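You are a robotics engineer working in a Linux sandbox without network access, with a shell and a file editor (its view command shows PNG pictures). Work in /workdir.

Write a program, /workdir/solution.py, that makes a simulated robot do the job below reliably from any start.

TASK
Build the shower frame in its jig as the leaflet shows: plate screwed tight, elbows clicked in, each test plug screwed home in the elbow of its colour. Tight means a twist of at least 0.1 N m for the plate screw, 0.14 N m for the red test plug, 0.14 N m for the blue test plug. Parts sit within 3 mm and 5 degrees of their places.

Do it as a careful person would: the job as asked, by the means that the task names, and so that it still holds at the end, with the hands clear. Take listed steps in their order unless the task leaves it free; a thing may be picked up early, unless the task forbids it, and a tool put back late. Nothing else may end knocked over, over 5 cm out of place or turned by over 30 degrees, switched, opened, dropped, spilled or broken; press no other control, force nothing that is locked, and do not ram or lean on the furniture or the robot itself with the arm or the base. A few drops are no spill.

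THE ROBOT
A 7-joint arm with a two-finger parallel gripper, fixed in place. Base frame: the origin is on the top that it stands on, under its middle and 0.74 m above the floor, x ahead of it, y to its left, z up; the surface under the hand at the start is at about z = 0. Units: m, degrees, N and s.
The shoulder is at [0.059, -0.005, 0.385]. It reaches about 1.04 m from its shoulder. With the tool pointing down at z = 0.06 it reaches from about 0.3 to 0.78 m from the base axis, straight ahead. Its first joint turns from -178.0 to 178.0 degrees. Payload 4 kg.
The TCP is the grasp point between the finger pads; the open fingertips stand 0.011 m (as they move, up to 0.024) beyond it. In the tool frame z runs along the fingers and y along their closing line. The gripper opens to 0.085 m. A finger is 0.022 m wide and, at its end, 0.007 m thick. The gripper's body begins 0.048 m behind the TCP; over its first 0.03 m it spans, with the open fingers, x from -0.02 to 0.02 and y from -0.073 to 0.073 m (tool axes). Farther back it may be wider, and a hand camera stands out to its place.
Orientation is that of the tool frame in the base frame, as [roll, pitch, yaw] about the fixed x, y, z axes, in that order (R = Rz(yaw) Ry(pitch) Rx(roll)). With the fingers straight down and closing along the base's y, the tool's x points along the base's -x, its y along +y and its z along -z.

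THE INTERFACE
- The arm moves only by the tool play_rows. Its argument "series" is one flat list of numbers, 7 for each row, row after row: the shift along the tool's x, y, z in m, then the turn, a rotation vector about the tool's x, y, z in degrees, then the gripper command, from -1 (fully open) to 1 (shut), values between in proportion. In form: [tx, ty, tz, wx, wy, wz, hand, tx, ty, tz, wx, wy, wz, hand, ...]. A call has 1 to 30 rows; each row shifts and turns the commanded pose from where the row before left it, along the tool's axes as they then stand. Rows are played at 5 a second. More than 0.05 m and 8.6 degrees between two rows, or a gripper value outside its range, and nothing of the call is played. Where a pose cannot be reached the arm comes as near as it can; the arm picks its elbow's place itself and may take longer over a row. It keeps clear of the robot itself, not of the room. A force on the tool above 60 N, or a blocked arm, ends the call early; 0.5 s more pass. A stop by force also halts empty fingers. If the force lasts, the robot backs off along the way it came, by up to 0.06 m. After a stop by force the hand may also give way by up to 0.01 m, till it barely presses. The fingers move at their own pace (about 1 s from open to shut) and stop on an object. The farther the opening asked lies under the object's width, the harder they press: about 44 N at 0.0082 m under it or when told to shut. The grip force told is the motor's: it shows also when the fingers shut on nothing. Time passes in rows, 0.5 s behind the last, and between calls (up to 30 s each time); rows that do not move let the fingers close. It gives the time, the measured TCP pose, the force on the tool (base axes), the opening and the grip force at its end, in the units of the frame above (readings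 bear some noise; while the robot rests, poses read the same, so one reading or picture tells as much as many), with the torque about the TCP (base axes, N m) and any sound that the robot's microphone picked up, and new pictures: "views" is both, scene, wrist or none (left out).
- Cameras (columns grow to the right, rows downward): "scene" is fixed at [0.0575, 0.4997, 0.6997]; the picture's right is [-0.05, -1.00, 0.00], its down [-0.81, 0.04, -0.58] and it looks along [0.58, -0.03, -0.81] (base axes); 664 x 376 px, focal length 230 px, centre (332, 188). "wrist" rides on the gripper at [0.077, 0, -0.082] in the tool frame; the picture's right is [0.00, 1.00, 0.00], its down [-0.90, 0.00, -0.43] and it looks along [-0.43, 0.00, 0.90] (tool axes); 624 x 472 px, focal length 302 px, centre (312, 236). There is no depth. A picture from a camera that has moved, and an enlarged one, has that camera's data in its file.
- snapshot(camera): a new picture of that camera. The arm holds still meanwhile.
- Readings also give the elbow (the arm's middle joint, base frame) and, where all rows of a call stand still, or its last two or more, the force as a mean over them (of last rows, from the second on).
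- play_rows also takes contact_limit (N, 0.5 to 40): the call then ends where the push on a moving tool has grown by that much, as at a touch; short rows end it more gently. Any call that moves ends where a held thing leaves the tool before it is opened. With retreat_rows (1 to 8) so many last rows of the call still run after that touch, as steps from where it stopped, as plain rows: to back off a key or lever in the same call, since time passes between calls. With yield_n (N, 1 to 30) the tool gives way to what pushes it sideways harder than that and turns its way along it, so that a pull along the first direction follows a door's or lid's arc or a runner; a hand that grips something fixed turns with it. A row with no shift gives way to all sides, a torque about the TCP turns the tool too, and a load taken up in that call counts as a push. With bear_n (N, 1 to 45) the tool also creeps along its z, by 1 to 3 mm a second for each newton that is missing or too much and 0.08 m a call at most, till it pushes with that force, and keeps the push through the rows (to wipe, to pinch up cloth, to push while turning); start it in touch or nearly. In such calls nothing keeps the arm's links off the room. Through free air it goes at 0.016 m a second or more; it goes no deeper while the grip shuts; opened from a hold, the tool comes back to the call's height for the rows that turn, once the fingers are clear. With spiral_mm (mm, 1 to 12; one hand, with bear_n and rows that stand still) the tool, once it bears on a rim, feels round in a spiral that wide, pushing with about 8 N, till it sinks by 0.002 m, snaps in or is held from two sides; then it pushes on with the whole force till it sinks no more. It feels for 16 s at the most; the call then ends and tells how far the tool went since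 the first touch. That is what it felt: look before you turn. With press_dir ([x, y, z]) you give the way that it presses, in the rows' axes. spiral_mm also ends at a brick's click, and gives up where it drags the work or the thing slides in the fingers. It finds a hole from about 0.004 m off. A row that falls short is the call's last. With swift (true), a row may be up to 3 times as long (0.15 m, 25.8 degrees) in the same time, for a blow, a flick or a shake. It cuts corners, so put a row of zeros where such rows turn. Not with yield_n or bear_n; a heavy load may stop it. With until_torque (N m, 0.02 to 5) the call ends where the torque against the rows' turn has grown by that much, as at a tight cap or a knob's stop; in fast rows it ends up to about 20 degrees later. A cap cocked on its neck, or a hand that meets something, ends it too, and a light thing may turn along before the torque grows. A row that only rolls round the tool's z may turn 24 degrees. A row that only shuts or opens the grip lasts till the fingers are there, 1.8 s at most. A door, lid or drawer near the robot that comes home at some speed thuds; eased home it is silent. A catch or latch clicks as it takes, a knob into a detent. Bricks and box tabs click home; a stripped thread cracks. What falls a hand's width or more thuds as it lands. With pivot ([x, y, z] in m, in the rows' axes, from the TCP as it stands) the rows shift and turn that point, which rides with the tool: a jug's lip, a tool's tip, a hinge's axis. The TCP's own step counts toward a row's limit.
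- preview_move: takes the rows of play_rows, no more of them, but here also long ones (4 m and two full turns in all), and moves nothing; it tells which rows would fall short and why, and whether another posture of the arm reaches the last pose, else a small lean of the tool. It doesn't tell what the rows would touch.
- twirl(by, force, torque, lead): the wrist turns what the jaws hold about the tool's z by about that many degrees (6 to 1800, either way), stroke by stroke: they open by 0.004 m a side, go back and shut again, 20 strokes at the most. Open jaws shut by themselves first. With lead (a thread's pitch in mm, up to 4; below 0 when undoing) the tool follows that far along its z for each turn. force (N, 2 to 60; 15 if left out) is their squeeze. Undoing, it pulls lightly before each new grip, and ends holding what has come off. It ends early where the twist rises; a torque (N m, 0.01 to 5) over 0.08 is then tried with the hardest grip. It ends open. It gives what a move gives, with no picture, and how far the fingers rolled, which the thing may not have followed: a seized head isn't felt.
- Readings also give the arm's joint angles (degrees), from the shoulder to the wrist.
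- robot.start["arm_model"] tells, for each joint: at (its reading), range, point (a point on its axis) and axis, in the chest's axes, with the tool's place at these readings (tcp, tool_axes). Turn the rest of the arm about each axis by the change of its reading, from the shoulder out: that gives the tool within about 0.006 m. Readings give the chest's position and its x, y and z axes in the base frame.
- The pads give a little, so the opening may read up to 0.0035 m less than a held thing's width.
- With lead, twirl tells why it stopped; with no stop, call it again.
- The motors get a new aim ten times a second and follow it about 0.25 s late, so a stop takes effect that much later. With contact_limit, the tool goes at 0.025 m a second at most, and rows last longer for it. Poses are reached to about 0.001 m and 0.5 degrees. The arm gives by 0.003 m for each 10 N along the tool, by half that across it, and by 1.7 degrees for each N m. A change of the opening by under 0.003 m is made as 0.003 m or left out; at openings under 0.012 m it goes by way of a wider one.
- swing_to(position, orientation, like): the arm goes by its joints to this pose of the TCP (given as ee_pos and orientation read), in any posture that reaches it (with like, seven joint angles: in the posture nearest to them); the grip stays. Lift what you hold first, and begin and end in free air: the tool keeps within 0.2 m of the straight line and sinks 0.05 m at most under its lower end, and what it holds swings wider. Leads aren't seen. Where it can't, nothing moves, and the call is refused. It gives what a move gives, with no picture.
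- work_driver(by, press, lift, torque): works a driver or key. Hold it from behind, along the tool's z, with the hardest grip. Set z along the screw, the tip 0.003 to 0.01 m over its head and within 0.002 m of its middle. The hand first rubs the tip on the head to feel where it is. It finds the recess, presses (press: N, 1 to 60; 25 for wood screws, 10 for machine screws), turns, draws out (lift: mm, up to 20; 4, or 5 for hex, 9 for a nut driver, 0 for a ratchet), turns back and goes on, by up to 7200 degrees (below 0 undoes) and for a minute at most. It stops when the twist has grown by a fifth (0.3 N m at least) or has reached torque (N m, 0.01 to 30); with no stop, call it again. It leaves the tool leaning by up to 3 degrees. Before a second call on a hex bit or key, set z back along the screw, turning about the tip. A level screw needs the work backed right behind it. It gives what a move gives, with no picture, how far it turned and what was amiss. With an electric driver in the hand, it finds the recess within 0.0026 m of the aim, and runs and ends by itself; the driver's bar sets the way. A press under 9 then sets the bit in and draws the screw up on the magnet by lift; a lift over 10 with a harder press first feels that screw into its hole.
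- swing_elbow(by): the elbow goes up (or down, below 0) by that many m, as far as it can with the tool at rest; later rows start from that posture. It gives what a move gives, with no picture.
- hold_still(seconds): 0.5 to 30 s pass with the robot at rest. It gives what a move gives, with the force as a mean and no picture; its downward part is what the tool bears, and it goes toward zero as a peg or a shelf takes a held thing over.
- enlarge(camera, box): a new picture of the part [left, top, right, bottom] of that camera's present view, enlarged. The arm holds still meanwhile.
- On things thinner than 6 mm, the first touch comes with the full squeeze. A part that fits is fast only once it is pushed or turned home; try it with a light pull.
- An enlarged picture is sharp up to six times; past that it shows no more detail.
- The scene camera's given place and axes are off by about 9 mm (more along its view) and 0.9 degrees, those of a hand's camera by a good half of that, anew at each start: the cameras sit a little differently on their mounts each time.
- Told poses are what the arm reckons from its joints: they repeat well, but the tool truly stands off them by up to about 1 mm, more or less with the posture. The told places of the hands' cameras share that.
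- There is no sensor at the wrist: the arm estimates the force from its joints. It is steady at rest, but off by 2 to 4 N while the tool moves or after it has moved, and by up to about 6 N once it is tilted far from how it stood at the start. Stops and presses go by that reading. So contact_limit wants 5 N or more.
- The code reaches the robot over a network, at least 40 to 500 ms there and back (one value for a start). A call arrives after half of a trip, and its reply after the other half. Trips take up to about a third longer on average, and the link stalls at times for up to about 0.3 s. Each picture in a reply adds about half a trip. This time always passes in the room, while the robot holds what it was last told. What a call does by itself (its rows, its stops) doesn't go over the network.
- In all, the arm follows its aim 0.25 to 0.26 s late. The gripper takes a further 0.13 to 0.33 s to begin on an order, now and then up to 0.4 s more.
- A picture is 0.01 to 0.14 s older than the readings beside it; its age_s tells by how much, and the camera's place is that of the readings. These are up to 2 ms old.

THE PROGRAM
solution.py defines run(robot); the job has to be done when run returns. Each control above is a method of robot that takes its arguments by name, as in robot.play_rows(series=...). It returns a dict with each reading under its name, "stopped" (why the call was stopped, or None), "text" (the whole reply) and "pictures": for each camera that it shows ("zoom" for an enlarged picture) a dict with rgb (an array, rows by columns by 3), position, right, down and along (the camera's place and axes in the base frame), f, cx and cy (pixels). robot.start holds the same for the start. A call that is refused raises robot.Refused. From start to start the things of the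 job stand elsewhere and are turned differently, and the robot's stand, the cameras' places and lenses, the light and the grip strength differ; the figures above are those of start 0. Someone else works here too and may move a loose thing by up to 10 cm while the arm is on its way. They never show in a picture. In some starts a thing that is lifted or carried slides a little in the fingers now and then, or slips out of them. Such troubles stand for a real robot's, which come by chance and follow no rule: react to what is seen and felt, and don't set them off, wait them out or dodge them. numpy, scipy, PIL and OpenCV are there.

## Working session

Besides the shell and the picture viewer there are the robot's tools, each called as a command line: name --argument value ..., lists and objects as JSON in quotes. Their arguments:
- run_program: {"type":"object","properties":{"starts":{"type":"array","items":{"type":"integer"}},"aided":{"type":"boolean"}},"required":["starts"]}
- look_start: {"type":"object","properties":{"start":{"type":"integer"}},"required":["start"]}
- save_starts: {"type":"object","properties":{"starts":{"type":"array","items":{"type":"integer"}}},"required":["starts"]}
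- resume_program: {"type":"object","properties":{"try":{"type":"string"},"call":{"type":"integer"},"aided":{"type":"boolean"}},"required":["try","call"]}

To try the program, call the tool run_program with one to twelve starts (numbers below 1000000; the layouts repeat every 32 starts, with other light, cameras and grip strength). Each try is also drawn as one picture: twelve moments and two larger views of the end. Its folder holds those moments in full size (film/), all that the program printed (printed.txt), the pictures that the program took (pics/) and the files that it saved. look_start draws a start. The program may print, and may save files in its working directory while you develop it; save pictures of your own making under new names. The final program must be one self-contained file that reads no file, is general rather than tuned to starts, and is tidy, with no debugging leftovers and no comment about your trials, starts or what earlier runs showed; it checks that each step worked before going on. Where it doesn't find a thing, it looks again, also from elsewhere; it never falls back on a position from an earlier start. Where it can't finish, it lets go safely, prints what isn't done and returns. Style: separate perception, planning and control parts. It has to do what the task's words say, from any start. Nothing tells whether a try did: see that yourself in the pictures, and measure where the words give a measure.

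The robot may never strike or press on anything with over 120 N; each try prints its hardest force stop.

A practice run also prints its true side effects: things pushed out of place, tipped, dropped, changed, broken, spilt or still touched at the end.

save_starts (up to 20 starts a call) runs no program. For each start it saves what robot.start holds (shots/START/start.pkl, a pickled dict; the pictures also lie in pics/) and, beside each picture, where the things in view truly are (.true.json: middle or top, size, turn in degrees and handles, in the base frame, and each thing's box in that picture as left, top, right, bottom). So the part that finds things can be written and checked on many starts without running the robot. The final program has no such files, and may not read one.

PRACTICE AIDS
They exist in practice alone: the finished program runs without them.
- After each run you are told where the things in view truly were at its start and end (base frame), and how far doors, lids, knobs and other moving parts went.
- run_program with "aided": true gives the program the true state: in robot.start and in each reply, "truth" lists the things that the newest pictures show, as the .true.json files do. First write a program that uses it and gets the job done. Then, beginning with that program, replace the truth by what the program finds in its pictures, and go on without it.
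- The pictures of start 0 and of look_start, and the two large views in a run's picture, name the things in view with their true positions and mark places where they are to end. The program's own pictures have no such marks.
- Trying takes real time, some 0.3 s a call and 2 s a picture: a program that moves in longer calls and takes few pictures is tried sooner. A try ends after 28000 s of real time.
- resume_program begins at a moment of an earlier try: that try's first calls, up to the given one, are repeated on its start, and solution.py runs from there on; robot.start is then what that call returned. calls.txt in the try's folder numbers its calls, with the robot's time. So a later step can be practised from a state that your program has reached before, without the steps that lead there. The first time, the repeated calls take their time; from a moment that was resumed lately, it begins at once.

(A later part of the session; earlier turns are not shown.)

```bash
cd /workdir && cat src/40_planning.py
```

```text
# =============================================================================
# Planning: what the arm can reach, what the hand would hit, and ways between poses
# =============================================================================

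FULL_OPENING = 0.085


def paced(poses, step):
    """Rows along a chain of poses that start and end gently, at most step metres each."""
    costs = [1e-9]
    for a, b in zip(poses, poses[1:]):
        distance, angle = gap(a, b)
        rolled = angle_between(a[:3, 2], b[:3, 2]) < 0.05 and distance < 0.01 * MM
        costs.append(max(distance / step, angle / (16 if rolled else min(8, 300 * step)), 1e-9))
    marks = np.cumsum(costs)
    count = int(np.ceil(marks[-1] + 2))
    speed = np.minimum(1, np.minimum(np.arange(count) + 1, count - np.arange(count)) / 3)
    rows = []
    for mark in np.cumsum(speed) / speed.sum() * marks[-1]:
        i = int(np.clip(np.searchsorted(marks, mark), 1, len(poses) - 1))
        rows.append(blend(poses[i - 1], poses[i], np.clip(1 - (marks[i] - mark) / costs[i], 0, 1)))
    return rows


class Reach:
    """The arm as two links between the shoulder and the wrist, and the hand beyond that."""

    def __init__(self, start):
        model = start["arm_model"]
        points = np.array(model["point"]) + start["chest position"]
        self.shoulder = np.r_[points[0, :2], points[1, 2]]
        self.upper = np.linalg.norm(points[3] - points[1])
        self.fore = np.linalg.norm(points[5] - points[3])
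        self.hand = np.linalg.norm(np.array(model["tcp"]) - model["point"][5])

    def azimuth(self, point):
        return heading(point - self.shoulder)

    def polar(self, radius, azimuth, height, roll=0.0, lean=(0.0, 0.0)):
        """A pose as the first joint sees it. The hand points down, but for a lean round the radius and across it."""
        return (flat(*self.shoulder[:2], height, azimuth) @ twist([radius, 0, 0, *np.radians(lean), 0])
                @ tool_down((0, 0, 0), roll))

    def at_radius(self, pose, radius):
        outward = (pose[:3, 3] - self.shoulder) * (1, 1, 0)
        return shift(*(radius * unit(outward) - outward)) @ pose

    def pose_of(self, joints):
        """About the pose of the tool at some joint angles."""
        pose = shift(*self.shoulder) @ turn(EZ, joints[0])
        for length, bend, spin in zip((self.upper, self.fore, self.hand), joints[1::2], joints[2::2]):
            pose = pose @ turn(EY, bend) @ shift(z=length) @ turn(EZ, -spin)
        return pose @ turn(EZ, 180)

    def posture(self, pose, like=None):
        """About the joint angles for a pose with the elbow up, and the places of elbow and wrist; None out of reach.

        The wrist has two ways to stand: it takes the one nearer to like, or else the one farther from its ends.
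        """
        wrist = pose[:3, 3] - self.hand * pose[:3, 2]
        offset = wrist - self.shoulder
        span = np.linalg.norm(offset)
        cosine = (span ** 2 - self.upper ** 2 - self.fore ** 2) / (2 * self.upper * self.fore)
        if not np.cos(np.radians(142)) < cosine < np.cos(np.radians(16)):
            return None
        fold = np.arccos(cosine)
        lean = np.arccos(offset[2] / span) - np.arctan2(self.fore * np.sin(fold), self.upper + self.fore * cosine)
        upper = turn(EZ, heading(offset)) @ turn(EY, np.degrees(lean))
        hand = inv(upper @ turn(EY, np.degrees(fold))) @ pose @ turn(EZ, 180)
        side, bend = heading(hand[:3, 2]), np.degrees(np.arccos(np.clip(hand[2, 2], -1, 1)))
        roll = heading((turn(EY, -bend) @ turn(EZ, -side) @ hand)[:3, 0])
        ways = wrap(np.array([(-side, bend, -roll), (180 - side, -bend, 180 - roll)]))
        way = ways[np.abs(ways - (0 if like is None else like[4:])).max(1).argmin()]
        joints = np.r_[heading(offset), np.degrees(lean), 0, np.degrees(fold), way]
        return joints, self.shoulder + self.upper * upper[:3, 2], wrist

    def carry_on(self, joints, poses):
        """The joint angles to which some come as the tool goes along a chain of poses."""
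        for pose in sampled(poses)[1:]:
            joints = self.posture(pose, joints)[0]
        return joints

    def sweep(self, a, b):
        """The poses that the tool passes as the joints go evenly from one set of angles to another."""
        return [self.pose_of(joints) for joints in np.linspace(a, b, 2 + int(np.abs(b - a) @ (4, 4, 2, 3, 2, 2, 1) / 12))]

    def detours(self, a, b):
        """Chains of joint angles from one set to another: by way of other radii, or with the arm drawn up."""
        for radius in (0.42, 0.34, 0.5):
            stops = [self.posture(self.at_radius(self.pose_of(end), radius), end) for end in (a, b)]
            if all(stops):
                yield [a, stops[0][0], stops[1][0], b]
        for lean in (12, 0, -12):
            yield [a, *(np.r_[self.azimuth(self.pose_of(end)[:3, 3]), lean, 0, 134, end[4], np.clip(end[5], -25, 25), end[6]]
                        for end in (a, b)), b]

    def hops(self, a, b):
        """Joint angles at which to pause between two sets, so that the tool neither sags nor swings wide."""
        points = np.array([pose[:3, 3] for pose in self.sweep(a, b)])
        if (np.linalg.norm(points - np.linspace(points[0], points[-1], len(points)), axis=1).max() < 0.12
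                and points[:, 2].min() > points[[0, -1], 2].min() - 0.03):
            return [b]
        return self.hops(a, (a + b) / 2) + self.hops((a + b) / 2, b)

    def strain(self, pose, leeway=0):
        """How awkward a pose is: about 0 if easy, 1 if near a limit, infinite if past one by over leeway degrees."""
        posture = self.posture(pose)
        if posture is None:
            return np.inf
        azimuth, _, _, fold, side, bend, roll = posture[0]
        winding = max(abs(wrap(side + roll)), abs(side), abs(roll))
        if max(winding - 160, abs(bend) - 108, -150 - azimuth, azimuth - 115) > leeway:
            return np.inf
        return float(ramp(winding, 90, 160) ** 2 * 3 + ramp(fold, 135, 142) + ramp(fold, 40, 16)
                     + ramp(abs(bend), 85, 108) + ramp(abs(np.sin(np.radians(side)) * bend), 25, 80)
                     + 2 * ramp(abs(azimuth + 10), 85, 125))


def distance_between(shape, pose, other, other_pose, horizon):
    """About the gap between two shapes, or the horizon if it is wider than that."""
    nearest = horizon
    for a, b, relative in ((shape, other, inv(other_pose) @ pose), (other, shape, inv(pose) @ other_pose)):
        points = apply(relative, a.probes)
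        low, high = b.bounds
        if np.any(points.min(0) > high + horizon) or np.any(points.max(0) < low - horizon):
            return horizon
        points = points[np.all((points > low - horizon) & (points < high + horizon), axis=1)]
        if len(points):
            nearest = min(nearest, b.distance(points).min())
    return nearest


class Planner:
    """Chooses grasps, places to look from and ways, among the things of the scene."""

    HORIZON, SWING_ROOM, NO_CLIMB = 0.025, 0.02, 0.005

    def __init__(self, reach, scene):
        self.reach, self.scene = reach, scene
        self.failed, self.rolled = [], collections.Counter()

    def clearance(self, tool, opening, load=None, ignore=(), bench=True):
        """The least gap from the hand, its load and the forearm to all that isn't ignored."""
        scene, posture = self.scene, self.reach.posture(tool)
        if posture is None:
            return -np.inf
        moving = [(hand_shape(round(opening, 3), True), tool)]
        if load:
            moving.append((load.thing.shape, tool @ load.hold))
        standing = scene.bodies(*ignore, load and load.thing)
        if scene.jig.pose is not None:
            standing.append((scene.room, scene.jig.pose))
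        gaps = [distance_between(*a, *b, self.HORIZON) for a in moving for b in standing]
        forearm = np.linspace(posture[1], posture[2], 6)
        gaps += [(shape.distance(apply(inv(pose), forearm)) - np.linspace(swing, 0.06, 6)).min() for shape, pose in standing
                 for other, swing in ((scene.room, 0.12), (scene.leaflet.shape, 0.06)) if shape is other]
        if bench:
            gaps += [apply(pose, shape.probes)[:, 2].min() - scene.level for shape, pose in moving]
        return min(gaps)

    def is_free(self, poses, margin, *state, **options):
        return (all(np.isfinite(self.reach.strain(pose, 6)) for pose in poses[1:])
                and all(self.clearance(pose, *state, **options) >= margin for pose in poses))

    def cruising_height(self, tool, opening, load):
        """The height of the TCP at which the hand and its load pass over anything loose on the bench."""
        lowest = apply(tool, hand_shape(round(opening, 3), True).probes)[:, 2].min()
        if load:
            lowest = min(lowest, apply(tool @ load.hold, load.thing.shape.probes)[:, 2].min())
        return self.scene.level + 0.085 + tool[2, 3] - lowest

    def climb(self, pose, height, *state):
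        """A chain of poses from a pose up to a height and into the clear, if need be out from under something."""
        top = shift(z=max(0, height - pose[2, 3])) @ pose
        margin = min(self.clearance(pose, *state) - 1 * MM, 3 * MM)
        outward = unit(pose[:3, 3] * (1, 1, 0))
        for aside in (0, 0.02, 0.04, 0.07, -0.03, -0.06, -0.1):
            for first in ((0.005, 0.025, height) if aside else (0,)):
                low = shift(z=min(first, top[2, 3] - pose[2, 3])) @ pose
                chain = [pose, low, shift(*(aside * outward)) @ low, shift(*(aside * outward)) @ top]
                if self.clearance(chain[-1], *state) > 8 * MM and self.is_free(sampled(chain), margin, *state):
                    return chain
        return None

    def route(self, start, joints, goal, *state):
        """A free way for the hand: a chain of poses up, joint angles to swing through, and a chain of poses on.

        Swings are less exact than rows, so a narrow way is given as poses throughout.
        """
        reach = self.reach
        floor = max(self.cruising_height(pose, *state) for pose in (start, goal))
        margin = min(0.015, *(self.clearance(pose, *state) - 1 * MM for pose in (start, goal)))
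        if np.all(np.less(gap(start, goal), (0.06, 20))) and self.goes_straight(joints, start, goal, margin, *state):
            return [start], [], [start, goal]
        narrow, needed = None, 4 * MM
        for rise, direct in sorted(itertools.product((0, 0.02, 0.04, 0.07, 0.1, 0.15, 0.22), (True, False)),
                                   key=lambda option: option[0] - 0.11 * option[1]):
            up, down = self.climb(start, floor + rise, *state), self.climb(goal, floor + rise, *state)
            if up is None or down is None or reach.posture(goal) is None:
                continue
            ends = (reach.carry_on(joints, up) if gap(up[0], up[-1])[0] > self.NO_CLIMB else joints,
                    reach.carry_on(reach.posture(goal)[0], down))
            for stops in [ends] if direct else reach.detours(*ends):
                arcs = [reach.sweep(a, b) for a, b in zip(stops, stops[1:])]
                drift = np.linspace((up[-1] - arcs[0][0])[:3, 3], 0, len(arcs[0]))
                arc = [shift(*off) @ pose for off, pose in zip(drift, arcs[0])] + sum(arcs[1:], [])
                room = self.room_along(arc, needed, *state)
                if room >= self.SWING_ROOM:
                    return up, [hop for a, b in zip(stops, stops[1:]) for hop in reach.hops(a, b)], down[::-1]
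                if room >= needed:
                    narrow, needed = (up, [], up[-1:] + arc[1:-1] + down[::-1]), min(room + 4 * MM, self.SWING_ROOM)
            if narrow is None and not direct and self.goes_straight(ends[0], up[-1], down[-1], needed, *state):
                narrow = up, [], up[-1:] + down[::-1]
        if narrow is None:
            raise NoWay("found no free way for the hand")
        return narrow

    def goes_straight(self, joints, start, goal, margin, *state):
        """Whether the straight way between two poses is free and doesn't wind the wrist up."""
        return (self.is_free(sampled([start, goal]), margin, *state)
                and np.abs(self.reach.carry_on(joints, [start, goal])[4:]).max() < 160)

    def room_along(self, poses, needed, *state):
        """The least clearance along a way at cruising height; 0 if it sinks under that or lacks what is needed."""
        if any(pose[2, 3] < self.cruising_height(pose, *state) - 0.015 for pose in poses):
            return 0
        gaps = list(itertools.takewhile(lambda room: room >= needed, (self.clearance(pose, *state) for pose in poses)))
        return min(gaps) if len(gaps) == len(poses) else 0

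    def viewpoints(self, point, distance, near, mount, patch=0.0):
        """Poses from which the camera sees a point, and a patch round it, from above; first those near a given pose."""
        options = []
        azimuth = self.reach.azimuth(point)
        leans = ((0, 0), (0, -20), (0, 20), (0, -40), (24, 0), (-24, 0))
        for roll, lean, back in itertools.product(range(-120, 121, 30), leans, (0, 0.06)):
            tool = self.reach.polar(0.4, azimuth, 0, roll, lean)
            tool[:3, 3] = point - tool[:3, :3] @ (mount[:3, 3] + (distance + back) * turn(EY, -17)[:3, 2])
            cost = self.effort(tool) + np.hypot(*lean) / 25 + gap(near, tool)[1] / 120 + 100 * back
            if np.isfinite(cost):
                spot, eye = point + 3 * MM * EZ, apply(tool, mount[:3, 3])
                cost += 12 * self.scene.hidden(spot, eye) + 10 * (patch and self.scene.hidden(spot, eye, radius=patch))
                options.append((cost, len(options), tool))
        return (tool for _, _, tool in sorted(options) if self.clearance(tool, FULL_OPENING) > 0.015)

    def effort(self, tool):
        """How awkward it is to work at a pose and to rise from it; more so where the like has failed before."""
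        if tool[2, 2] > -0.28:
            return np.inf
        failures = sum(gap(tool, other)[0] < 8 * MM and np.abs(np.diag(inv(other) @ tool)[:3]).min() > 0.985
                       for other in self.failed)
        return max(self.reach.strain(tool), min(3, 0.5 * self.reach.strain(shift(z=0.08) @ tool))) + 2 * failures

    def choose(self, thing, grasps, seats, limit=np.inf):
        """The easiest grasp with which a thing can be taken and put on one of its seats: (grasp, seat, opening)."""
        options = []
        for grasp in grasps:
            cost = grasp.cost + self.effort(grasp.on(thing))
            if cost < limit:
                options += [(cost + self.effort(seat @ grasp.tool), len(options) + i, grasp, seat)
                            for i, seat in enumerate(seats)]
        best, rooms = None, {}
        for cost, _, grasp, seat in sorted(options):
            if cost >= limit:
                break
            for spare in grasp.spares:
                opening = min(grasp.width + 2 * spare, FULL_OPENING)
                if (id(grasp), spare) not in rooms:
                    rooms[id(grasp), spare] = self.room_for(thing, grasp.on(thing), grasp.width, opening)
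                room = rooms[id(grasp), spare]
                if room > 0.7 * MM:
                    room = min(room, self.room_for(thing, seat @ grasp.tool, grasp.width, min(opening, grasp.width + 8 * MM)))
                total = cost + 3 * ramp(min(room, spare), 5 * MM, 0) ** 2
                if room > 0.7 * MM and total < limit:
                    best, limit = (grasp, seat, opening), total
        return best

    def release(self, thing, grasp):
        """How to let a thing go so that it ends as upright as may be: a cost, its pose over z = 0, and which way ends up."""
        shape, back, sides = thing.shape, -grasp.tool[:3, 2], grasp.tool[:3, :2].T
        leans = np.radians(np.arange(0, 73, 6))[:, None, None]
        across = unit(np.vstack([sides, -sides, EZ - back * back[2] + 1e-4 * sides[1]]))
        ups = (np.cos(leans) * back + np.sin(leans) * across).reshape(-1, 3)
        ups = np.vstack([ups, EZ]) if angle_between(back, EZ) < 72 else ups
        ups = thing.pose[2:3, :3] if thing in self.scene.screws else ups
        doubt = 0.15 + 0.25 * np.abs(ups @ sides[1])[:, None]
        ends = shape.toppled(unit(ups + doubt * unit(back - ups * (ups @ back)[:, None] + 1e-6)))
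        hand = apply(grasp.tool, hand_shape(round(min(grasp.width + 10 * MM, FULL_OPENING), 3), True).probes)
        feet = (shape.probes @ ups.T).min(0)
        falls = np.maximum(0, feet - (hand @ ups.T).min(0))
        left, tips, leaning = (np.degrees(np.arccos(cosine.clip(-1, 1))) for cosine in (ends[:, 2], (ends * ups).sum(1), ups @ back))
        costs = ((left > 15) * (2 + left / 12) + tips / 25 + falls / 0.01 + ((ups @ shape.filling.mean(0) - feet) / 0.036) ** 2
                 + (leaning / 50) ** 2 + 3 * (ups @ sides[1]) ** 2)
        best = costs.argmin()
        return costs[best], shift(z=falls[best] - feet[best]) @ stood_on(ups[best]), ends[best]

    def rightings(self, thing, up):
        """The best few grasps with which to go on righting a thing that lies on the bench with a direction upward."""
        foot, options = (thing.shape.probes @ up).min(), []
        for grasp in tumbled_grasps(thing.name):
            lean = angle_between(up, -grasp.tool[:3, 2])
            if lean < 52 and (apply(grasp.tool, hand_shape(round(grasp.width, 3), True).probes) @ up).min() > foot:
                options.append((self.release(thing, grasp)[0] + grasp.cost + (lean / 50) ** 2, len(options), grasp))
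        return [grasp for cost, _, grasp in sorted(options)[:8] if cost < min(options)[0] + 2]

    def places_to_release(self, thing, grasp):
        """Poses over free bench at which to let a thing go, so that it ends on its foot or can be righted from there."""
        _, released, up = self.release(thing, grasp)
        needs = [[grasp]]
        if angle_between(up, EZ) > 15 and thing not in self.scene.screws:
            rested = stood_on(released[:3, :3] @ up) @ released
            rested[:2, 3] += (apply(released, thing.shape.filling) - apply(rested, thing.shape.filling)).mean(0)[:2]
            rested[2, 3] -= apply(rested, thing.shape.probes)[:, 2].min()
            needs.append([then._replace(tool=inv(released) @ rested @ then.tool) for then in self.rightings(thing, up)])
        return self.clear_spots(thing, released, [grasps for grasps in needs if grasps], thing.middle)

    def way_to_clear(self, thing):
        """Grasps with which a badly lying part can be taken to free bench and the places for it there, or None."""
        def kind(grasp):
            return thing.name, grasp.width, *thing.pose[2, :3].round()

        options = []
        for grasp in tumbled_grasps(thing.name):
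            tool = grasp.on(thing)
            if tool[2, 2] < -0.55 and np.isfinite(self.effort(tool)):
                cost = self.release(thing, grasp)[0] + grasp.cost + self.effort(tool) + 2 * (1 + tool[2, 2])
                options.append((cost + 2 * self.rolled[kind(grasp)], len(options), grasp))
        for room, (_, _, grasp) in itertools.product((2.5 * MM, 1.2 * MM, 0.7 * MM), sorted(options)):
            tool = grasp.on(thing)
            for spare in grasp.spares:
                opening = min(grasp.width + 2 * spare, FULL_OPENING)
                if self.straddles(thing, tool, grasp.width, opening) and self.room_for(thing, tool, grasp.width, opening) > room:
                    grasp = grasp._replace(spares=[spare])
                    spots = self.places_to_release(thing, grasp)
                    if spots:
                        self.rolled[kind(grasp)] += 1
                        return [grasp], spots
                    break
        return None

    def way_to_turn(self, screw, need, near):
        """Grasps with which a screw can be laid near a point so that another grasp takes it, and the places, or None."""
        way = lying_screw_grasps(), self.clear_spots(screw, lying_screw(0, 0, 0, 0), [[need]], near)
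        return way if self.choose(screw, *way) else None

    def straddles(self, thing, tool, width, opening):
        """Whether the hand gets round a thing, over the bench, and closes on it with nothing but the pads."""
        hands = [(hand_shape(round(wide, 3), True), shift(*rise * way_out(tool)) @ tool)
                 for rise, wide in ((0, width + 4 * MM), (0, opening), (0.012, opening), (0.03, opening))]
        return all(apply(pose, hand.probes)[:, 2].min() > self.scene.level - MM
                   and distance_between(hand, pose, thing.shape, thing.pose, 5 * MM) > MM for hand, pose in hands)

    def way_to_drag(self, thing):
        """Where to press on a hemmed-in part with the shut fingers, and a slide that gains room round it."""
        def gaps(slide):
            pose = shift(*slide + 3 * MM * EZ) @ thing.pose
            return np.array([distance_between(thing.shape, pose, *body, 0.04) for body in self.scene.bodies(thing)])

        def crowding(slide):
            return ((1 - gaps(slide).clip(0) / 0.04) ** 2).sum() + 2 * np.linalg.norm(slide)

        inside = apply(thing.pose, thing.shape.filling)
        over = inside[np.linalg.norm((inside - inside.mean(0))[:, :2], axis=1).argmin()] + 0.2 * EZ
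        top = over - EZ * thing.shape.entry(apply(inv(thing.pose), over), -thing.pose[2:3, :3])[0]
        tip = shift(z=fingertip(0))
        tools = [shift(*top) @ touch.tool @ tip @ turn(EX, side) @ shift(x * MM, y * MM) @ inv(tip)
                 for side in (0, 18, -18, 36, -36) for x, y in ((0, 0), (0, 4), (0, -4), (9, 0), (-9, 0))
                 for touch in pinches([(0, 0, 0, yaw, 0) for yaw in range(0, 180, 30)], 0, LEANS)]
        tools = (tool for tool in sorted(tools, key=lambda tool: round(self.effort(tool) + 10 * tool[2, 2], 1))
                 if distance_between(hand_shape(0, True), shift(z=6 * MM) @ tool, thing.shape, thing.pose, 5 * MM) > 2 * MM
                 and self.is_free([shift(z=0.03) @ tool, tool], 2 * MM, 0, ignore=[thing], bench=False))
        tools = list(itertools.islice(tools, 100))
        slides = [apply(turn(EZ, angle), length * EX) for length in (0.02, 0.04, 0.07, 0.11) for angle in range(0, 360, 15)]
        least, limit = np.minimum(gaps(0 * EX), 3 * MM) - MM, max(crowding(0 * EX), 0.05)
        for cost, slide in sorted((crowding(slide), tuple(slide)) for slide in slides):
            way = sampled([np.eye(4), shift(*slide)])
            if (cost < limit and self.scene.on_bench(apply(way[-1], inside)[:, :2], 0.02).all()
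                    and all(np.all(gaps(step[:3, 3]) > least) for step in way)):
                for tool in tools:
                    if self.is_free([step @ tool for step in way], 2 * MM, 0, ignore=[thing], bench=False):
                        return tool, way[-1]
        raise NoWay(f"found no way to take the {thing.name}")

    def clear_spots(self, thing, resting, needs, near):
        """Places on free bench for a thing in its resting pose, close to it and a point.

        Each of the needs is a list of grasps, of which one has to be possible there.
        """
        def has_room(pose, grasp, room):
            tool, opening = pose @ grasp.tool, min(grasp.width + 0.02, FULL_OPENING)
            return self.effort(tool) < 0.08 / room and self.room_for(thing, tool, grasp.width, opening) > 0.6 * room

        scene, options = self.scene, []
        resting = shift(*-apply(resting, thing.shape.filling.mean(0))[:2]) @ resting
        spots = np.array([thing.middle] + [apply(turn(EZ, azimuth), (radius, 0, 0)) + self.reach.shoulder
                                           for radius in np.arange(0.28, 0.66, 0.06)
                                           for azimuth in np.arange(-100, 100, 3.2 / radius)])[:, :2]
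        for spot, yaw in itertools.product(spots[scene.vacant(spots, thing, margin=0.05)], range(0, 360, 30)):
            pose = flat(*spot, scene.level, self.reach.azimuth(np.r_[spot, 0]) + yaw) @ resting
            if scene.vacant(apply(pose, thing.shape.filling)[:, :2], thing, margin=0.04).all():
                way = np.linalg.norm(pose[:3, 3] - thing.middle) + np.linalg.norm(pose[:3, 3] - near)
                effort = sum(min(self.effort(pose @ grasp.tool) for grasp in grasps[:3]) for grasps in needs)
                options.append((2 * way + effort, len(options), pose))
        for room in (0.035, 0.02, 0.008):
            free = (pose for cost, _, pose in sorted(options) if cost < 0.16 / room
                    and all(distance_between(thing.shape, pose, *body, room) >= room for body in scene.bodies(thing))
                    and all(any(has_room(pose, grasp, room) for grasp in grasps) for grasps in needs))
            free = list(itertools.islice(free, 6))
            if free:
                break
        return free

    def room_for(self, thing, tool, width, opening):
        """The least gap round the fingers as they come down to a pose and close.

        They may touch what a screw lies on, but nothing else may be between them.
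        """
        if apply(tool, hand_shape(round(width, 3), True).probes)[:, 2].min() < self.scene.level - 2.5 * MM:
            return -np.inf
        states = [(0, opening), (0, width), (0.015, opening), (0.04, opening), (0.08, opening)]
        if thing in self.scene.screws and angle_between(thing.pose[:3, 2], EZ) > 30:
            tool = shift(z=4 * MM * (thing.middle[2] > self.scene.level + 0.012)) @ tool
            states.append((0, width / 3))
        return min(self.clearance(shift(*rise * way_out(tool)) @ tool, wide, ignore=[thing], bench=False) for rise, wide in states)


def sampled(chain):
    """Poses close enough together along a chain to check it for collisions."""
    poses = chain[:1]
    for a, b in zip(chain, chain[1:]):
        count = int(np.ceil(max(gap(a, b)[0] / 0.015, gap(a, b)[1] / 5) - 1e-6))
        poses += [blend(a, b, (i + 1) / count) for i in range(count)]
    return poses
```

```bash
cd /workdir && cat src/70_job.py; cat dev/Q; cat dev/drill2.py
```

```text
# =============================================================================
# The job, in the leaflet's order
# =============================================================================

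SCREW_TWIST, PLUG_TWIST = 0.1, 0.3
SCREW_OPENING = 15 * MM


def either_way(pose):
    return [pose, pose @ turn(EZ, 180)]


def round_about(*radii):
    """Offsets at which to try for a hole: the middle, and then rings round it."""
    return [(0, 0)] + [(radius * np.cos(angle), radius * np.sin(angle)) for ring, radius in enumerate(radii)
                       for angle in np.linspace(0, 2 * np.pi, 5 + 3 * ring)[:-1] + ring]


class Builder(Handler):
    """The steps of the job. Each starts with an empty hand and may be begun anew after a Trouble."""

    def install(self, thing, grasps, seats, guides, height, entry, tries, peeks=(), snug=None, above=1.5 * MM):
        """Takes a part to one of its seats() and sees that it sits there."""
        number = self.fetch(thing, grasps, seats())
        self.line_up(lambda: seats()[number], height, guides, peeks)
        place = self.lower(seats()[number], entry, tries, above=above)
        if snug is not None:
            self.arm.move(shift(*snug) @ place @ inv(self.load.hold), 0.002)
        self.let_go()
        thing.pose = place
        if not self.sits(thing):
            raise Trouble(f"the {thing.name} doesn't sit in its place")

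    def sits(self, thing):
        """Whether a part is seen level and at its height, close to where it should be."""
        place = thing.pose
        thing.lost = not self.refit(thing, self.views_round(thing.middle, 0.15 + 0.5 * thing.size, 2, 25), 4, 3, tilt=1.5)
        off = apply(thing.pose, thing.shape.probes) - apply(place, thing.shape.probes)
        thing.lost |= off[:, 2].max() > 5.5 * MM or np.hypot(*off.mean(0)[:2]) > 4 * MM
        if not thing.lost:
            thing.pose = flat(*thing.pose[:2, 3], place[2, 3], heading(thing.pose[:3, 0]))
        return not thing.lost

    def fit_stud(self, stud, side):
        jig = self.scene.jig
        self.install(stud, stud_grasps(), lambda: either_way(jig.pose @ shift(0, side * 135 * MM, 15 * MM)),
                     [jig], 0.04, 0.022, round_about(1.5), [jig.pose[:3, 1] * -side * 0.065 + (0, 0, 0.015)],
                     snug=jig.pose[:3, :3] @ (1.6, 1.6, 0) * MM, above=3 * MM)

    def fit_noggin(self, noggin, side):
        scene = self.scene

        def seats():
            ends = []
            for stud in scene.studs:
                far = np.sign(stud.pose[:3, 0] @ scene.jig.pose[:3, 0])
                ends.append(apply(stud.pose, (far * side * 60 * MM, 0, 31 * MM)))
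            return either_way(flat(*np.mean(ends, axis=0), heading(ends[1] - ends[0])))

        tries = [(x, 0) for x in (0, 0.6, -0.6, 1.2, -1.2, 1.8, -1.8)]
        peeks = [scene.jig.pose[:3, 1] * s * 0.09 + (0, 0, 0.03) for s in SIDES]
        self.install(noggin, noggin_grasps(noggin.shape), seats, scene.studs, 0.045, 0.035, tries, peeks, above=7 * MM)

    def plate_seat(self):
        scene = self.scene
        return min(either_way(scene.drilled_noggin.pose @ shift(z=32 * MM)),
                   key=lambda pose: pose[:3, 0] @ scene.jig.pose[:3, 1])

    def fit_plate(self):
        scene = self.scene
        self.install(scene.plate, plate_grasps(), lambda: [self.plate_seat()], [scene.drilled_noggin], 0.02, 0.005,
                     [(0, 0)], [scene.jig.pose[:3, 0] * -0.06 + (0, 0, 0.03)], above=3.5 * MM)

    def plate_error(self):
        """Looks at the plate on its noggin. Returns how far it lies off its seat, and by what angle."""
        plate = self.scene.plate
        plate.pose = flat(*plate.pose[:2, 3], self.plate_seat()[2, 3], heading(plate.pose[:3, 0]))
        views = [self.look_down_at(plate.middle, 0.22)]
        if not (self.refit(plate, views, 4, 0) or self.refit(plate, self.views_round(plate.middle, 0.25), 9, 0)):
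            self.hunt(plate)
        self.refit(self.scene.drilled_noggin, views, 2, 0)
        return gap(plate.pose, self.plate_seat())

    def square_plate(self):
        """Sees that the loose plate lies square over its holes; if it doesn't, slides it there."""
        arm, plate = self.arm, self.scene.plate
        for tries in range(4):
            distance, angle = self.plate_error()
            seat = self.plate_seat()
            if distance < 1.3 * MM and angle < 0.7 or tries == 3:
                break
            if distance > 0.02 or angle > 25 or angle_between(plate.pose[:3, 2], EZ) > 3:
                self.fit_plate()
                continue
            grasp = min(pinches([(0, 0, 3, 0, 0)], 52), key=lambda grasp: self.reach.strain(seat @ grasp.tool))
            tool = flat(*plate.pose[:2, 3], seat[2, 3], heading(plate.pose[:3, 0])) @ grasp.tool
            arm.grip(66 * MM)
            self.travel(shift(z=0.03) @ tool)
            arm.settle(shift(z=0.02) @ tool)
            if arm.move(tool, 0.004, contact_limit=8):
                arm.grip(0)
                arm.move(seat @ grasp.tool, 0.001, rest=1)
                arm.grip(66 * MM)
                plate.pose = seat
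            arm.move(shift(z=0.04) @ arm.aim, 0.015)
        if distance > 2.5 * MM or angle > 2:
            raise Trouble("the mixer plate lies askew")

    def stand_screw(self, screw):
        """Takes a lying screw slantwise and lets it down into a hole of the stand."""
        stand = self.scene.stand

        def seats():
            return [stand.pose @ flat(x * MM, 0, 28 * MM, yaw) for x in (-22, 22) for yaw in range(0, 360, 15)]

        if stand.pose is None or not self.refit(stand, [self.look_down_at(stand.middle, 0.18)], 4):
            self.hunt(stand)
        number = self.fetch(screw, slanted_screw_grasps(), seats(), feel=True)
        self.line_up(lambda: seats()[number], 8 * MM, [stand])
        seat = seats()[number]
        tips = apply(seat @ inv(self.load.hold), hand_shape(0.011).probes)[:, 2].min() - stand.pose[2, 3] - 15 * MM
        self.lower(shift(z=-tips) @ seat, 6 * MM + tips, round_about(1.6, 3), 6, 2.5 * MM)
        self.let_go(3 * MM)
        screw.pose = flat(*seat[:2, 3], stand.pose[2, 3] + 23 * MM, 0)

    def insert_screw(self, screw, side):
        """Takes a screw by way of the stand and lets it down through the plate into its insert."""
        for each in self.scene.screws:
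            if each.pose is None or each is screw and screw.lost:
                self.hunt(each)
        if angle_between(screw.pose[:3, 2], EZ) > 30:
            self.stand_screw(screw)
        self.square_plate()
        mouth = self.plate_seat() @ shift(side * 25 * MM)
        found = fit(bore_shape(), mouth, [self.look_down_at(mouth[:3, 3], 0.15, 0.01)], (2 * MM, 2 * MM, 0, 0, 0, 0))
        if found.support < 0.4:
            raise Trouble("the insert doesn't show through the plate's hole")
        seat = found.pose @ shift(z=9 * MM)
        for spin in (0, 30, -30, 60, -60, 90):
            screw.pose = flat(*screw.pose[:3, 3], heading(mouth[:3, 0]) + spin)
            if self.planner.choose(screw, upright_screw_grasps(), [seat]):
                break
        else:
            self.drag(screw)
            raise Trouble(f"the {screw.name} stood where the fingers don't get round it")
        self.pick(screw, upright_screw_grasps(), [seat], height=0.014)
        self.line_up(lambda: seat, 0.016, [])
        self.straighten((0, 0, -0.016))
        self.lower(seat, 0.014, round_about(1.4, 2.6), 6, 2.5 * MM)
        self.let_go(2 * MM, 0.016)
        screw.pose = seat
        if not self.refit(screw, [self.look_at(screw)], 1.5, 3):
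            screw.lost = True
            raise Trouble(f"the {screw.name} doesn't stand in its insert")

    def hover_over(self, thing, opening, height, roll):
        """Brings the fingers over the axis of a screw or plug, turned back by roll for a stroke."""
        self.arm.grip(opening)
        self.travel(tool_down(thing.pose[:3, 3] + height * EZ, self.reach.azimuth(thing.pose[:3, 3]) + roll))

    def reach_round(self, screw, roll):
        """Lowers the open fingers round a screw's head till they touch the plate. Returns the hand's yaw and height."""
        arm, tips = self.arm, fingertip(SCREW_OPENING)
        self.hover_over(screw, SCREW_OPENING, 0.04, roll)
        if not self.refit(screw, [self.look_at(screw)], 2, 3):
            raise Trouble(f"the {screw.name} doesn't show in its insert")
        yaw, plate = heading(arm.aim[:3, 0]), self.plate_seat()[2, 3] + 3 * MM
        arm.settle(tool_down((*screw.pose[:2, 3], screw.pose[2, 3] + 6 * MM + tips), yaw))
        arm.move(tool_down((*screw.pose[:2, 3], plate - 4 * MM + tips), yaw), 0.0015, contact_limit=6)
        if abs(arm.pose[2, 3] - tips - plate) > 2 * MM:
            raise Trouble(f"the fingers don't get down round the {screw.name}")
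        return yaw, arm.pose[2, 3]

    def turn_screw(self, screw, tight):
        """Turns a screw by its head till that is just over the plate, or else on till the pads slide round it."""
        arm, (yaw, touch) = self.arm, self.reach_round(screw, 110)
        plate, before, stuck = touch - fingertip(SCREW_OPENING), None, 0

        def stroke(degrees, rate, clear, **options):
            arm.move(tool_down((*screw.pose[:2, 3], touch + clear), yaw), 0.002, rest=1)
            arm.trust_readings()
            arm.grip(0)
            through = arm.roll(degrees, rate, **options)
            held = arm.opening > 9 * MM
            if not held:
                arm.move(shift(z=4 * MM) @ arm.aim, 0.002)
            arm.grip(SCREW_OPENING)
            arm.roll(-((yaw - heading(arm.aim[:3, 0]) + 30) % 360 - 30), rest=1)
            return held, through

        for _ in range(24):
            left = screw.pose[2, 3] - plate
            if left < 1.3 * MM and not tight:
                return arm.move(shift(z=0.04) @ arm.aim, 0.01)
            degrees = 225 if left > 1.3 * MM else 135
            clear = max(left - 2.5 * MM, 0.25 * MM + min(degrees / 330 * MM, max(left, 0)))
            held, _ = stroke(degrees, 22.5 if left > 1.3 * MM else 15, 0.2 * MM if stuck else clear)
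            view = self.look_at(screw)
            if not (self.refit(screw, [view], 0.4, 2) or self.refit(screw, [view], 1.5, 1)):
                raise Trouble(f"the {screw.name} doesn't show in its insert")
            still = before is not None and looks_the_same(before, view, apply(screw.pose, (0, 0, 4 * MM)), 2.8 * MM)
            before, stuck = view, stuck + held if still else 0
            if stuck == 2:
                break
        if stuck < 2 or screw.pose[2, 3] - plate > 1.5 * MM:
            raise Trouble(f"the {screw.name} doesn't go home")
        felt = 0
        for _ in range(8):
            stroke(24, 3, 0)
            felt += stroke(20, 4, 0.2 * MM, until_torque=SCREW_TWIST) == (True, False)
            if felt == 2:
                return arm.move(shift(z=0.04) @ arm.aim, 0.01)
        raise Trouble(f"the {screw.name} is home, but its twist wasn't felt")

    def slacken(self, screw):
        """Undoes a screw by a third of a turn."""
        arm, (yaw, touch) = self.arm, self.reach_round(screw, -20)
        arm.move(tool_down((*screw.pose[:2, 3], touch + 0.3 * MM), yaw), 0.002, rest=1)
        arm.grip(0)
        arm.roll(-120, 10)
        arm.grip(SCREW_OPENING)
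        arm.move(shift(z=0.04) @ arm.aim, 0.01)

    def clamp_plate(self, screw):
        """Squares the plate and tightens a screw on it. If the plate creeps round meanwhile, does that again."""
        for tries in range(3):
            if tries:
                self.slacken(screw)
            self.square_plate()
            self.turn_screw(screw, True)
            if self.plate_error()[1] < 1:
                return

    def elbow_seat(self, colour):
        scene = self.scene
        ring = apply(scene.plate.pose, ((75 if colour == "blue" else -75) * MM, 0, 3 * MM))
        clip = min(apply(scene.clip_noggin.pose, [(s * 75 * MM, 0, 0) for s in SIDES]),
                   key=lambda point: np.linalg.norm(point - ring))
        return flat(*ring, heading(clip - ring))

    def lay_elbow(self, colour):
        """Lays an elbow with its foot in the ring of its colour and its pipe in the clip."""
        scene = self.scene
        views = self.views_round(apply(self.elbow_seat(colour), (0.05, 0, 0)), 0.24, 2)
        for guide in (scene.plate, scene.clip_noggin):
            if not self.refit(guide, views, 4, 0):
                raise Trouble(f"the {guide.name} doesn't show in its place")
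        self.install(scene.elbows[colour], elbow_grasps(), lambda: [shift(z=MM) @ self.elbow_seat(colour)], [],
                     0.03, 0.014, round_about(1.2))

    def click_in(self, colour):
        """Presses on an elbow's socket, or beside it if the plug is in it, till it snaps."""
        arm, elbow = self.arm, self.scene.elbows[colour]
        spot, opening, height = (0, 0, 40 * MM), 19 * MM, 0.012
        if self.scene.plugs[colour].riding:
            spot, opening, height = (36 * MM, 0, 23 * MM), 0, 0.07
        yaw = heading(elbow.pose[:3, 0]) + 180 if opening == 0 else self.reach.azimuth(elbow.pose[:3, 3])
        arm.heard = []
        return self.press_down(tool_down(apply(elbow.pose, spot) + fingertip(opening) * EZ, yaw), opening, height,
                               lambda: "snap" in arm.heard)

    def fit_elbow(self, colour):
        self.lay_elbow(colour)
        if not self.click_in(colour):
            raise Trouble(f"the {colour} elbow didn't click")

    def set_plug(self, colour):
        """Stands a plug in the thread of its elbow."""
        scene, plug, elbow = self.scene, self.scene.plugs[colour], self.scene.elbows[colour]
        if not self.refit(elbow, [self.look_down_at(elbow.pose[:3, 3] + 0.03 * EZ, 0.19)], 3, 0):
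            raise Trouble(f"the {elbow.name} doesn't show in its place")
        seats = [flat(*elbow.pose[:2, 3], elbow.pose[2, 3] + 33 * MM, yaw) for yaw in range(0, 360, 30)]
        seat = seats[self.fetch(plug, plug_grasps(), seats)]
        self.line_up(lambda: seat, 0.02, [])
        self.lower(shift(z=2.5 * MM) @ seat, 9 * MM, round_about(1.2, 2.4), 6, 2.5 * MM, 0)
        self.let_go()
        plug.pose = seat
        plug.lost = not self.refit(plug, [self.look_at(plug)], 1.5, 3)
        if plug.lost:
            raise Trouble(f"the {plug.name} doesn't stand in its elbow")

    def find_plug(self, colour):
        """Sees how a plug stands in its elbow, whichever way it is turned."""
        plug, elbow = self.scene.plugs[colour], self.scene.elbows[colour]
        views = self.views_round(elbow.pose[:3, 3] + 0.05 * EZ, 0.19, 2)
        found = max((fit(plug.shape, shift(z=30 * MM) @ elbow.pose @ turn(EZ, spin), views, (2 * MM, 2 * MM, 3 * MM, 0, 0, 14),
                         self.scene.bodies(plug)) for spin in plug.spins), key=lambda found: found.merit)
        if found.merit < plug.sure:
            raise Trouble(f"the {plug.name} doesn't show in its elbow")
        plug.pose = flat(*found.pose[:3, 3], heading(found.pose[:3, 0]))

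    def tighten_plug(self, colour):
        """Turns a plug with the fingers loose round its wing, like a spanner, till the wing pries them apart."""
        arm, plug, elbow = self.arm, self.scene.plugs[colour], self.scene.elbows[colour]
        out, tight, opening = self.reach.azimuth(plug.pose[:3, 3]), False, 13.5 * MM

        def pries():
            arm.roll(-6)
            for _ in range(8):
                arm.roll(2.5, rest=1)
                if arm.opening > opening + 2.2 * MM:
                    return True
            return False

        for _ in range(16):
            self.secure(colour)
            self.hover_over(plug, opening, 0.07, 50 + wrap(heading(plug.pose[:3, 0]) - out - 50, 180))
            if not self.refit(plug, [self.look_at(plug)], 1.5, 1.5):
                self.find_plug(colour)
                continue
            left = plug.pose[2, 3] - elbow.pose[2, 3] - 27.5 * MM
            if tight and left < 2 * MM:
                return
            yaw = heading(arm.aim[:3, 0]) + wrap(heading(plug.pose[:3, 0]) - heading(arm.aim[:3, 0]), 180)
            tool = tool_down(plug.pose[:3, 3] + (20 * MM + fingertip(opening)) * EZ, yaw)
            arm.settle(shift(z=0.02) @ tool)
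            if not arm.move(tool, 0.005, contact_limit=6):
                arm.move(shift(z=0.025) @ arm.aim, 0.01)
                self.find_plug(colour)
                continue
            through = arm.roll(min(190, wrap(yaw - out) + 130), 6.5 if left < 1.8 * MM else 15, until_torque=PLUG_TWIST)
            tight = (not through or arm.opening > opening + 1.5 * MM) and pries()
            turned = max(0, (yaw - heading(arm.pose[:3, 0]) + 20) % 360 - 30 - 6 * tight)
            arm.roll(-10 - 6 * tight)
            arm.grip(2 * opening)
            arm.move(shift(z=0.025) @ arm.aim, 0.01)
            plug.pose = plug.pose @ turn(EZ, -turned) @ shift(z=-turned / 360 * 1.8 * MM)
        raise Trouble(f"the {plug.name} doesn't go home")

    def secure(self, colour):
        """Clicks an elbow in again, with its plug, if it was heard to pop out."""
        plug, elbow = self.scene.plugs[colour], self.scene.elbows[colour]
        plug.riding |= [sound for sound in self.arm.heard if sound in ("pop", "snap")][-1:] == ["pop"]
        if plug.riding and not (self.sits(elbow) and self.click_in(colour)):
            self.fit_elbow(colour)
        plug.riding = False

    def inspect(self):
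        """Measures the finished frame against the jig."""
        scene = self.scene
        places = [(scene.studs[0], 0, -135, 15, 0), (scene.studs[1], 0, 135, 15, 0),
                  (scene.drilled_noggin, 60, 0, 46, 90), (scene.clip_noggin, -60, 0, 46, 90), (scene.plate, 60, 0, 78, 90),
                  (scene.elbows["red"], 60, 75, 81, 0), (scene.elbows["blue"], 60, -75, 81, 0)]
        self.arm.grip(FULL_OPENING)
        views = self.views_round(apply(scene.jig.pose, (0, 0, 0.06)), 0.33)
        self.refit(scene.jig, views, 1.5, 0)
        for thing, x, y, z, yaw in places:
            thing.pose[2, 3] = scene.jig.pose[2, 3] + z * MM
            seen = self.refit(thing, views, 4, 0) > 0
            distance, angle = min((gap(thing.pose, place) for place in either_way(scene.jig.pose @ flat(x * MM, y * MM, z * MM, yaw))),
                                  key=lambda both: both[1])
            if not seen or distance > 3 * MM or angle > 5:
                print(f"the {thing.name} isn't seen in its place" + f": {distance / MM:.1f} mm, {angle:.1f} degrees off" * seen)

    def steps(self):
        scene, partial = self.scene, functools.partial
        return [("survey of the bench", self.survey),
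                *[(f"{name} stud in the jig", lambda i=i: self.fit_stud(scene.studs[i], SIDES[i]))
                  for i, name in enumerate(("right", "left"))],
                ("drilled noggin on the studs", partial(self.fit_noggin, scene.drilled_noggin, 1)),
                ("clip noggin on the studs", partial(self.fit_noggin, scene.clip_noggin, -1)),
                ("mixer plate on the drilled noggin", self.fit_plate),
                *[(f"{screw.name} in its insert", partial(self.insert_screw, screw, side))
                  for screw, side in zip(scene.screws, SIDES)],
                *[(f"{screw.name} run down", partial(self.turn_screw, screw, False)) for screw in scene.screws],
                ("mixer plate square and first plate screw tight", partial(self.clamp_plate, scene.screws[0])),
                ("second plate screw tight", partial(self.turn_screw, scene.screws[1], True)),
                *[(f"{colour} elbow clicked in", partial(self.fit_elbow, colour)) for colour in COLOURS],
                *[step for colour in COLOURS for step in (
                    (f"{colour} test plug in its elbow", partial(self.set_plug, colour)),
                    (f"{colour} test plug tight", partial(self.tighten_plug, colour)))],
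                ("inspection of the frame", self.inspect)]

    def free_hand(self):
        """Puts down what the fingers hold, or else lets go and rises a little."""
        arm = self.arm
        if self.load:
            self.put_aside()
        elif arm.pose[2, 3] < 0.17:
            arm.grip(min(FULL_OPENING, max(arm.opening + 5 * MM, 15 * MM)))
            arm.move(shift(*0.04 * way_out(arm.aim)) @ arm.aim, 0.01)

    def withdraw(self):
        self.free_hand()
        self.arm.grip(FULL_OPENING)
        self.travel(self.reach.polar(0.36, self.reach.azimuth(self.arm.aim[:3, 3]), 0.33))

    def attempt(self, name, step):
        """Tries a step a few times. Tells whether it worked."""
        for tries in range(7):
            try:
                if tries:
                    self.free_hand()
                step()
                return True
            except (Trouble, self.arm.robot.Refused) as trouble:
                print(f"{name}: {trouble}")
        return False


def run(robot):
    builder = Builder(robot)
    steps = builder.steps()
    while steps and builder.attempt(*steps[0]):
        steps.pop(0)
    builder.attempt("hand clear", builder.withdraw)
    print("not done: " + "; ".join(name for name, _ in steps) if steps else "the shower frame is built")
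#!/bin/bash
# Q run n lines: the log after the n-th DROP, without moves
awk -v n=$2 '/DROP/{k++} k>=n' /workdir/runs/$1*/log.txt | grep -vE "^  #|^ round|^   -> *$|^  screw hunt|^  confirm hunt" | sed 's/ *\]/]/g; s/\[ */[/g; s/  */ /g; s/plate screw/scr/g; s/mixer plate [^;]*;//' | cut -c1-${4:-190} | head -${3:-40}
# ---- development only: lets go of the screws on their way, to exercise the recovery
_hop = Looker.hop; PLAN = {}
def hop(s, joints):
    if not PLAN:
        PLAN.update({t.name: 3 for t in s.scene.screws}, rng=np.random.default_rng(int(np.asarray(s.first_picture['rgb'], np.int64).sum())))
    rng, arm = PLAN['rng'], s.arm
    if s.load and PLAN.get(s.load.thing.name):
        upright = (arm.pose @ s.load.hold)[2, 2] > 0.9 and np.linalg.norm(arm.pose[:2, 3] - s.scene.stand.pose[:2, 3]) < 0.06
        if rng.uniform() < (0.85 if upright else 0.15):
            PLAN[s.load.thing.name] -= 1; share = max(0, rng.uniform(-0.3, 1))
            if share: _hop(s, arm.joints + share * (joints - arm.joints))
            print('DROP', s.load.thing.name, arm.pose[:3, 3]); arm.grip(0.015); arm.grip(0)
            return False
    return _hop(s, joints)
Looker.hop = hop
_specks = Scene.specks
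def specks(s, chart):
    r = _specks(s, chart); log(f'  specks h{(chart.level - s.level) * 1e3:.0f} v{len(chart.views)}', [tuple(np.round(p[:2] * 1e3).astype(int).tolist()) for p in r[:5]])
    if chart.level == s.level and len(chart.views) < 6: dump_views('specks', s, s.screws[0], chart.views, chart.low + 0.2)
    return r
Scene.specks = specks
```

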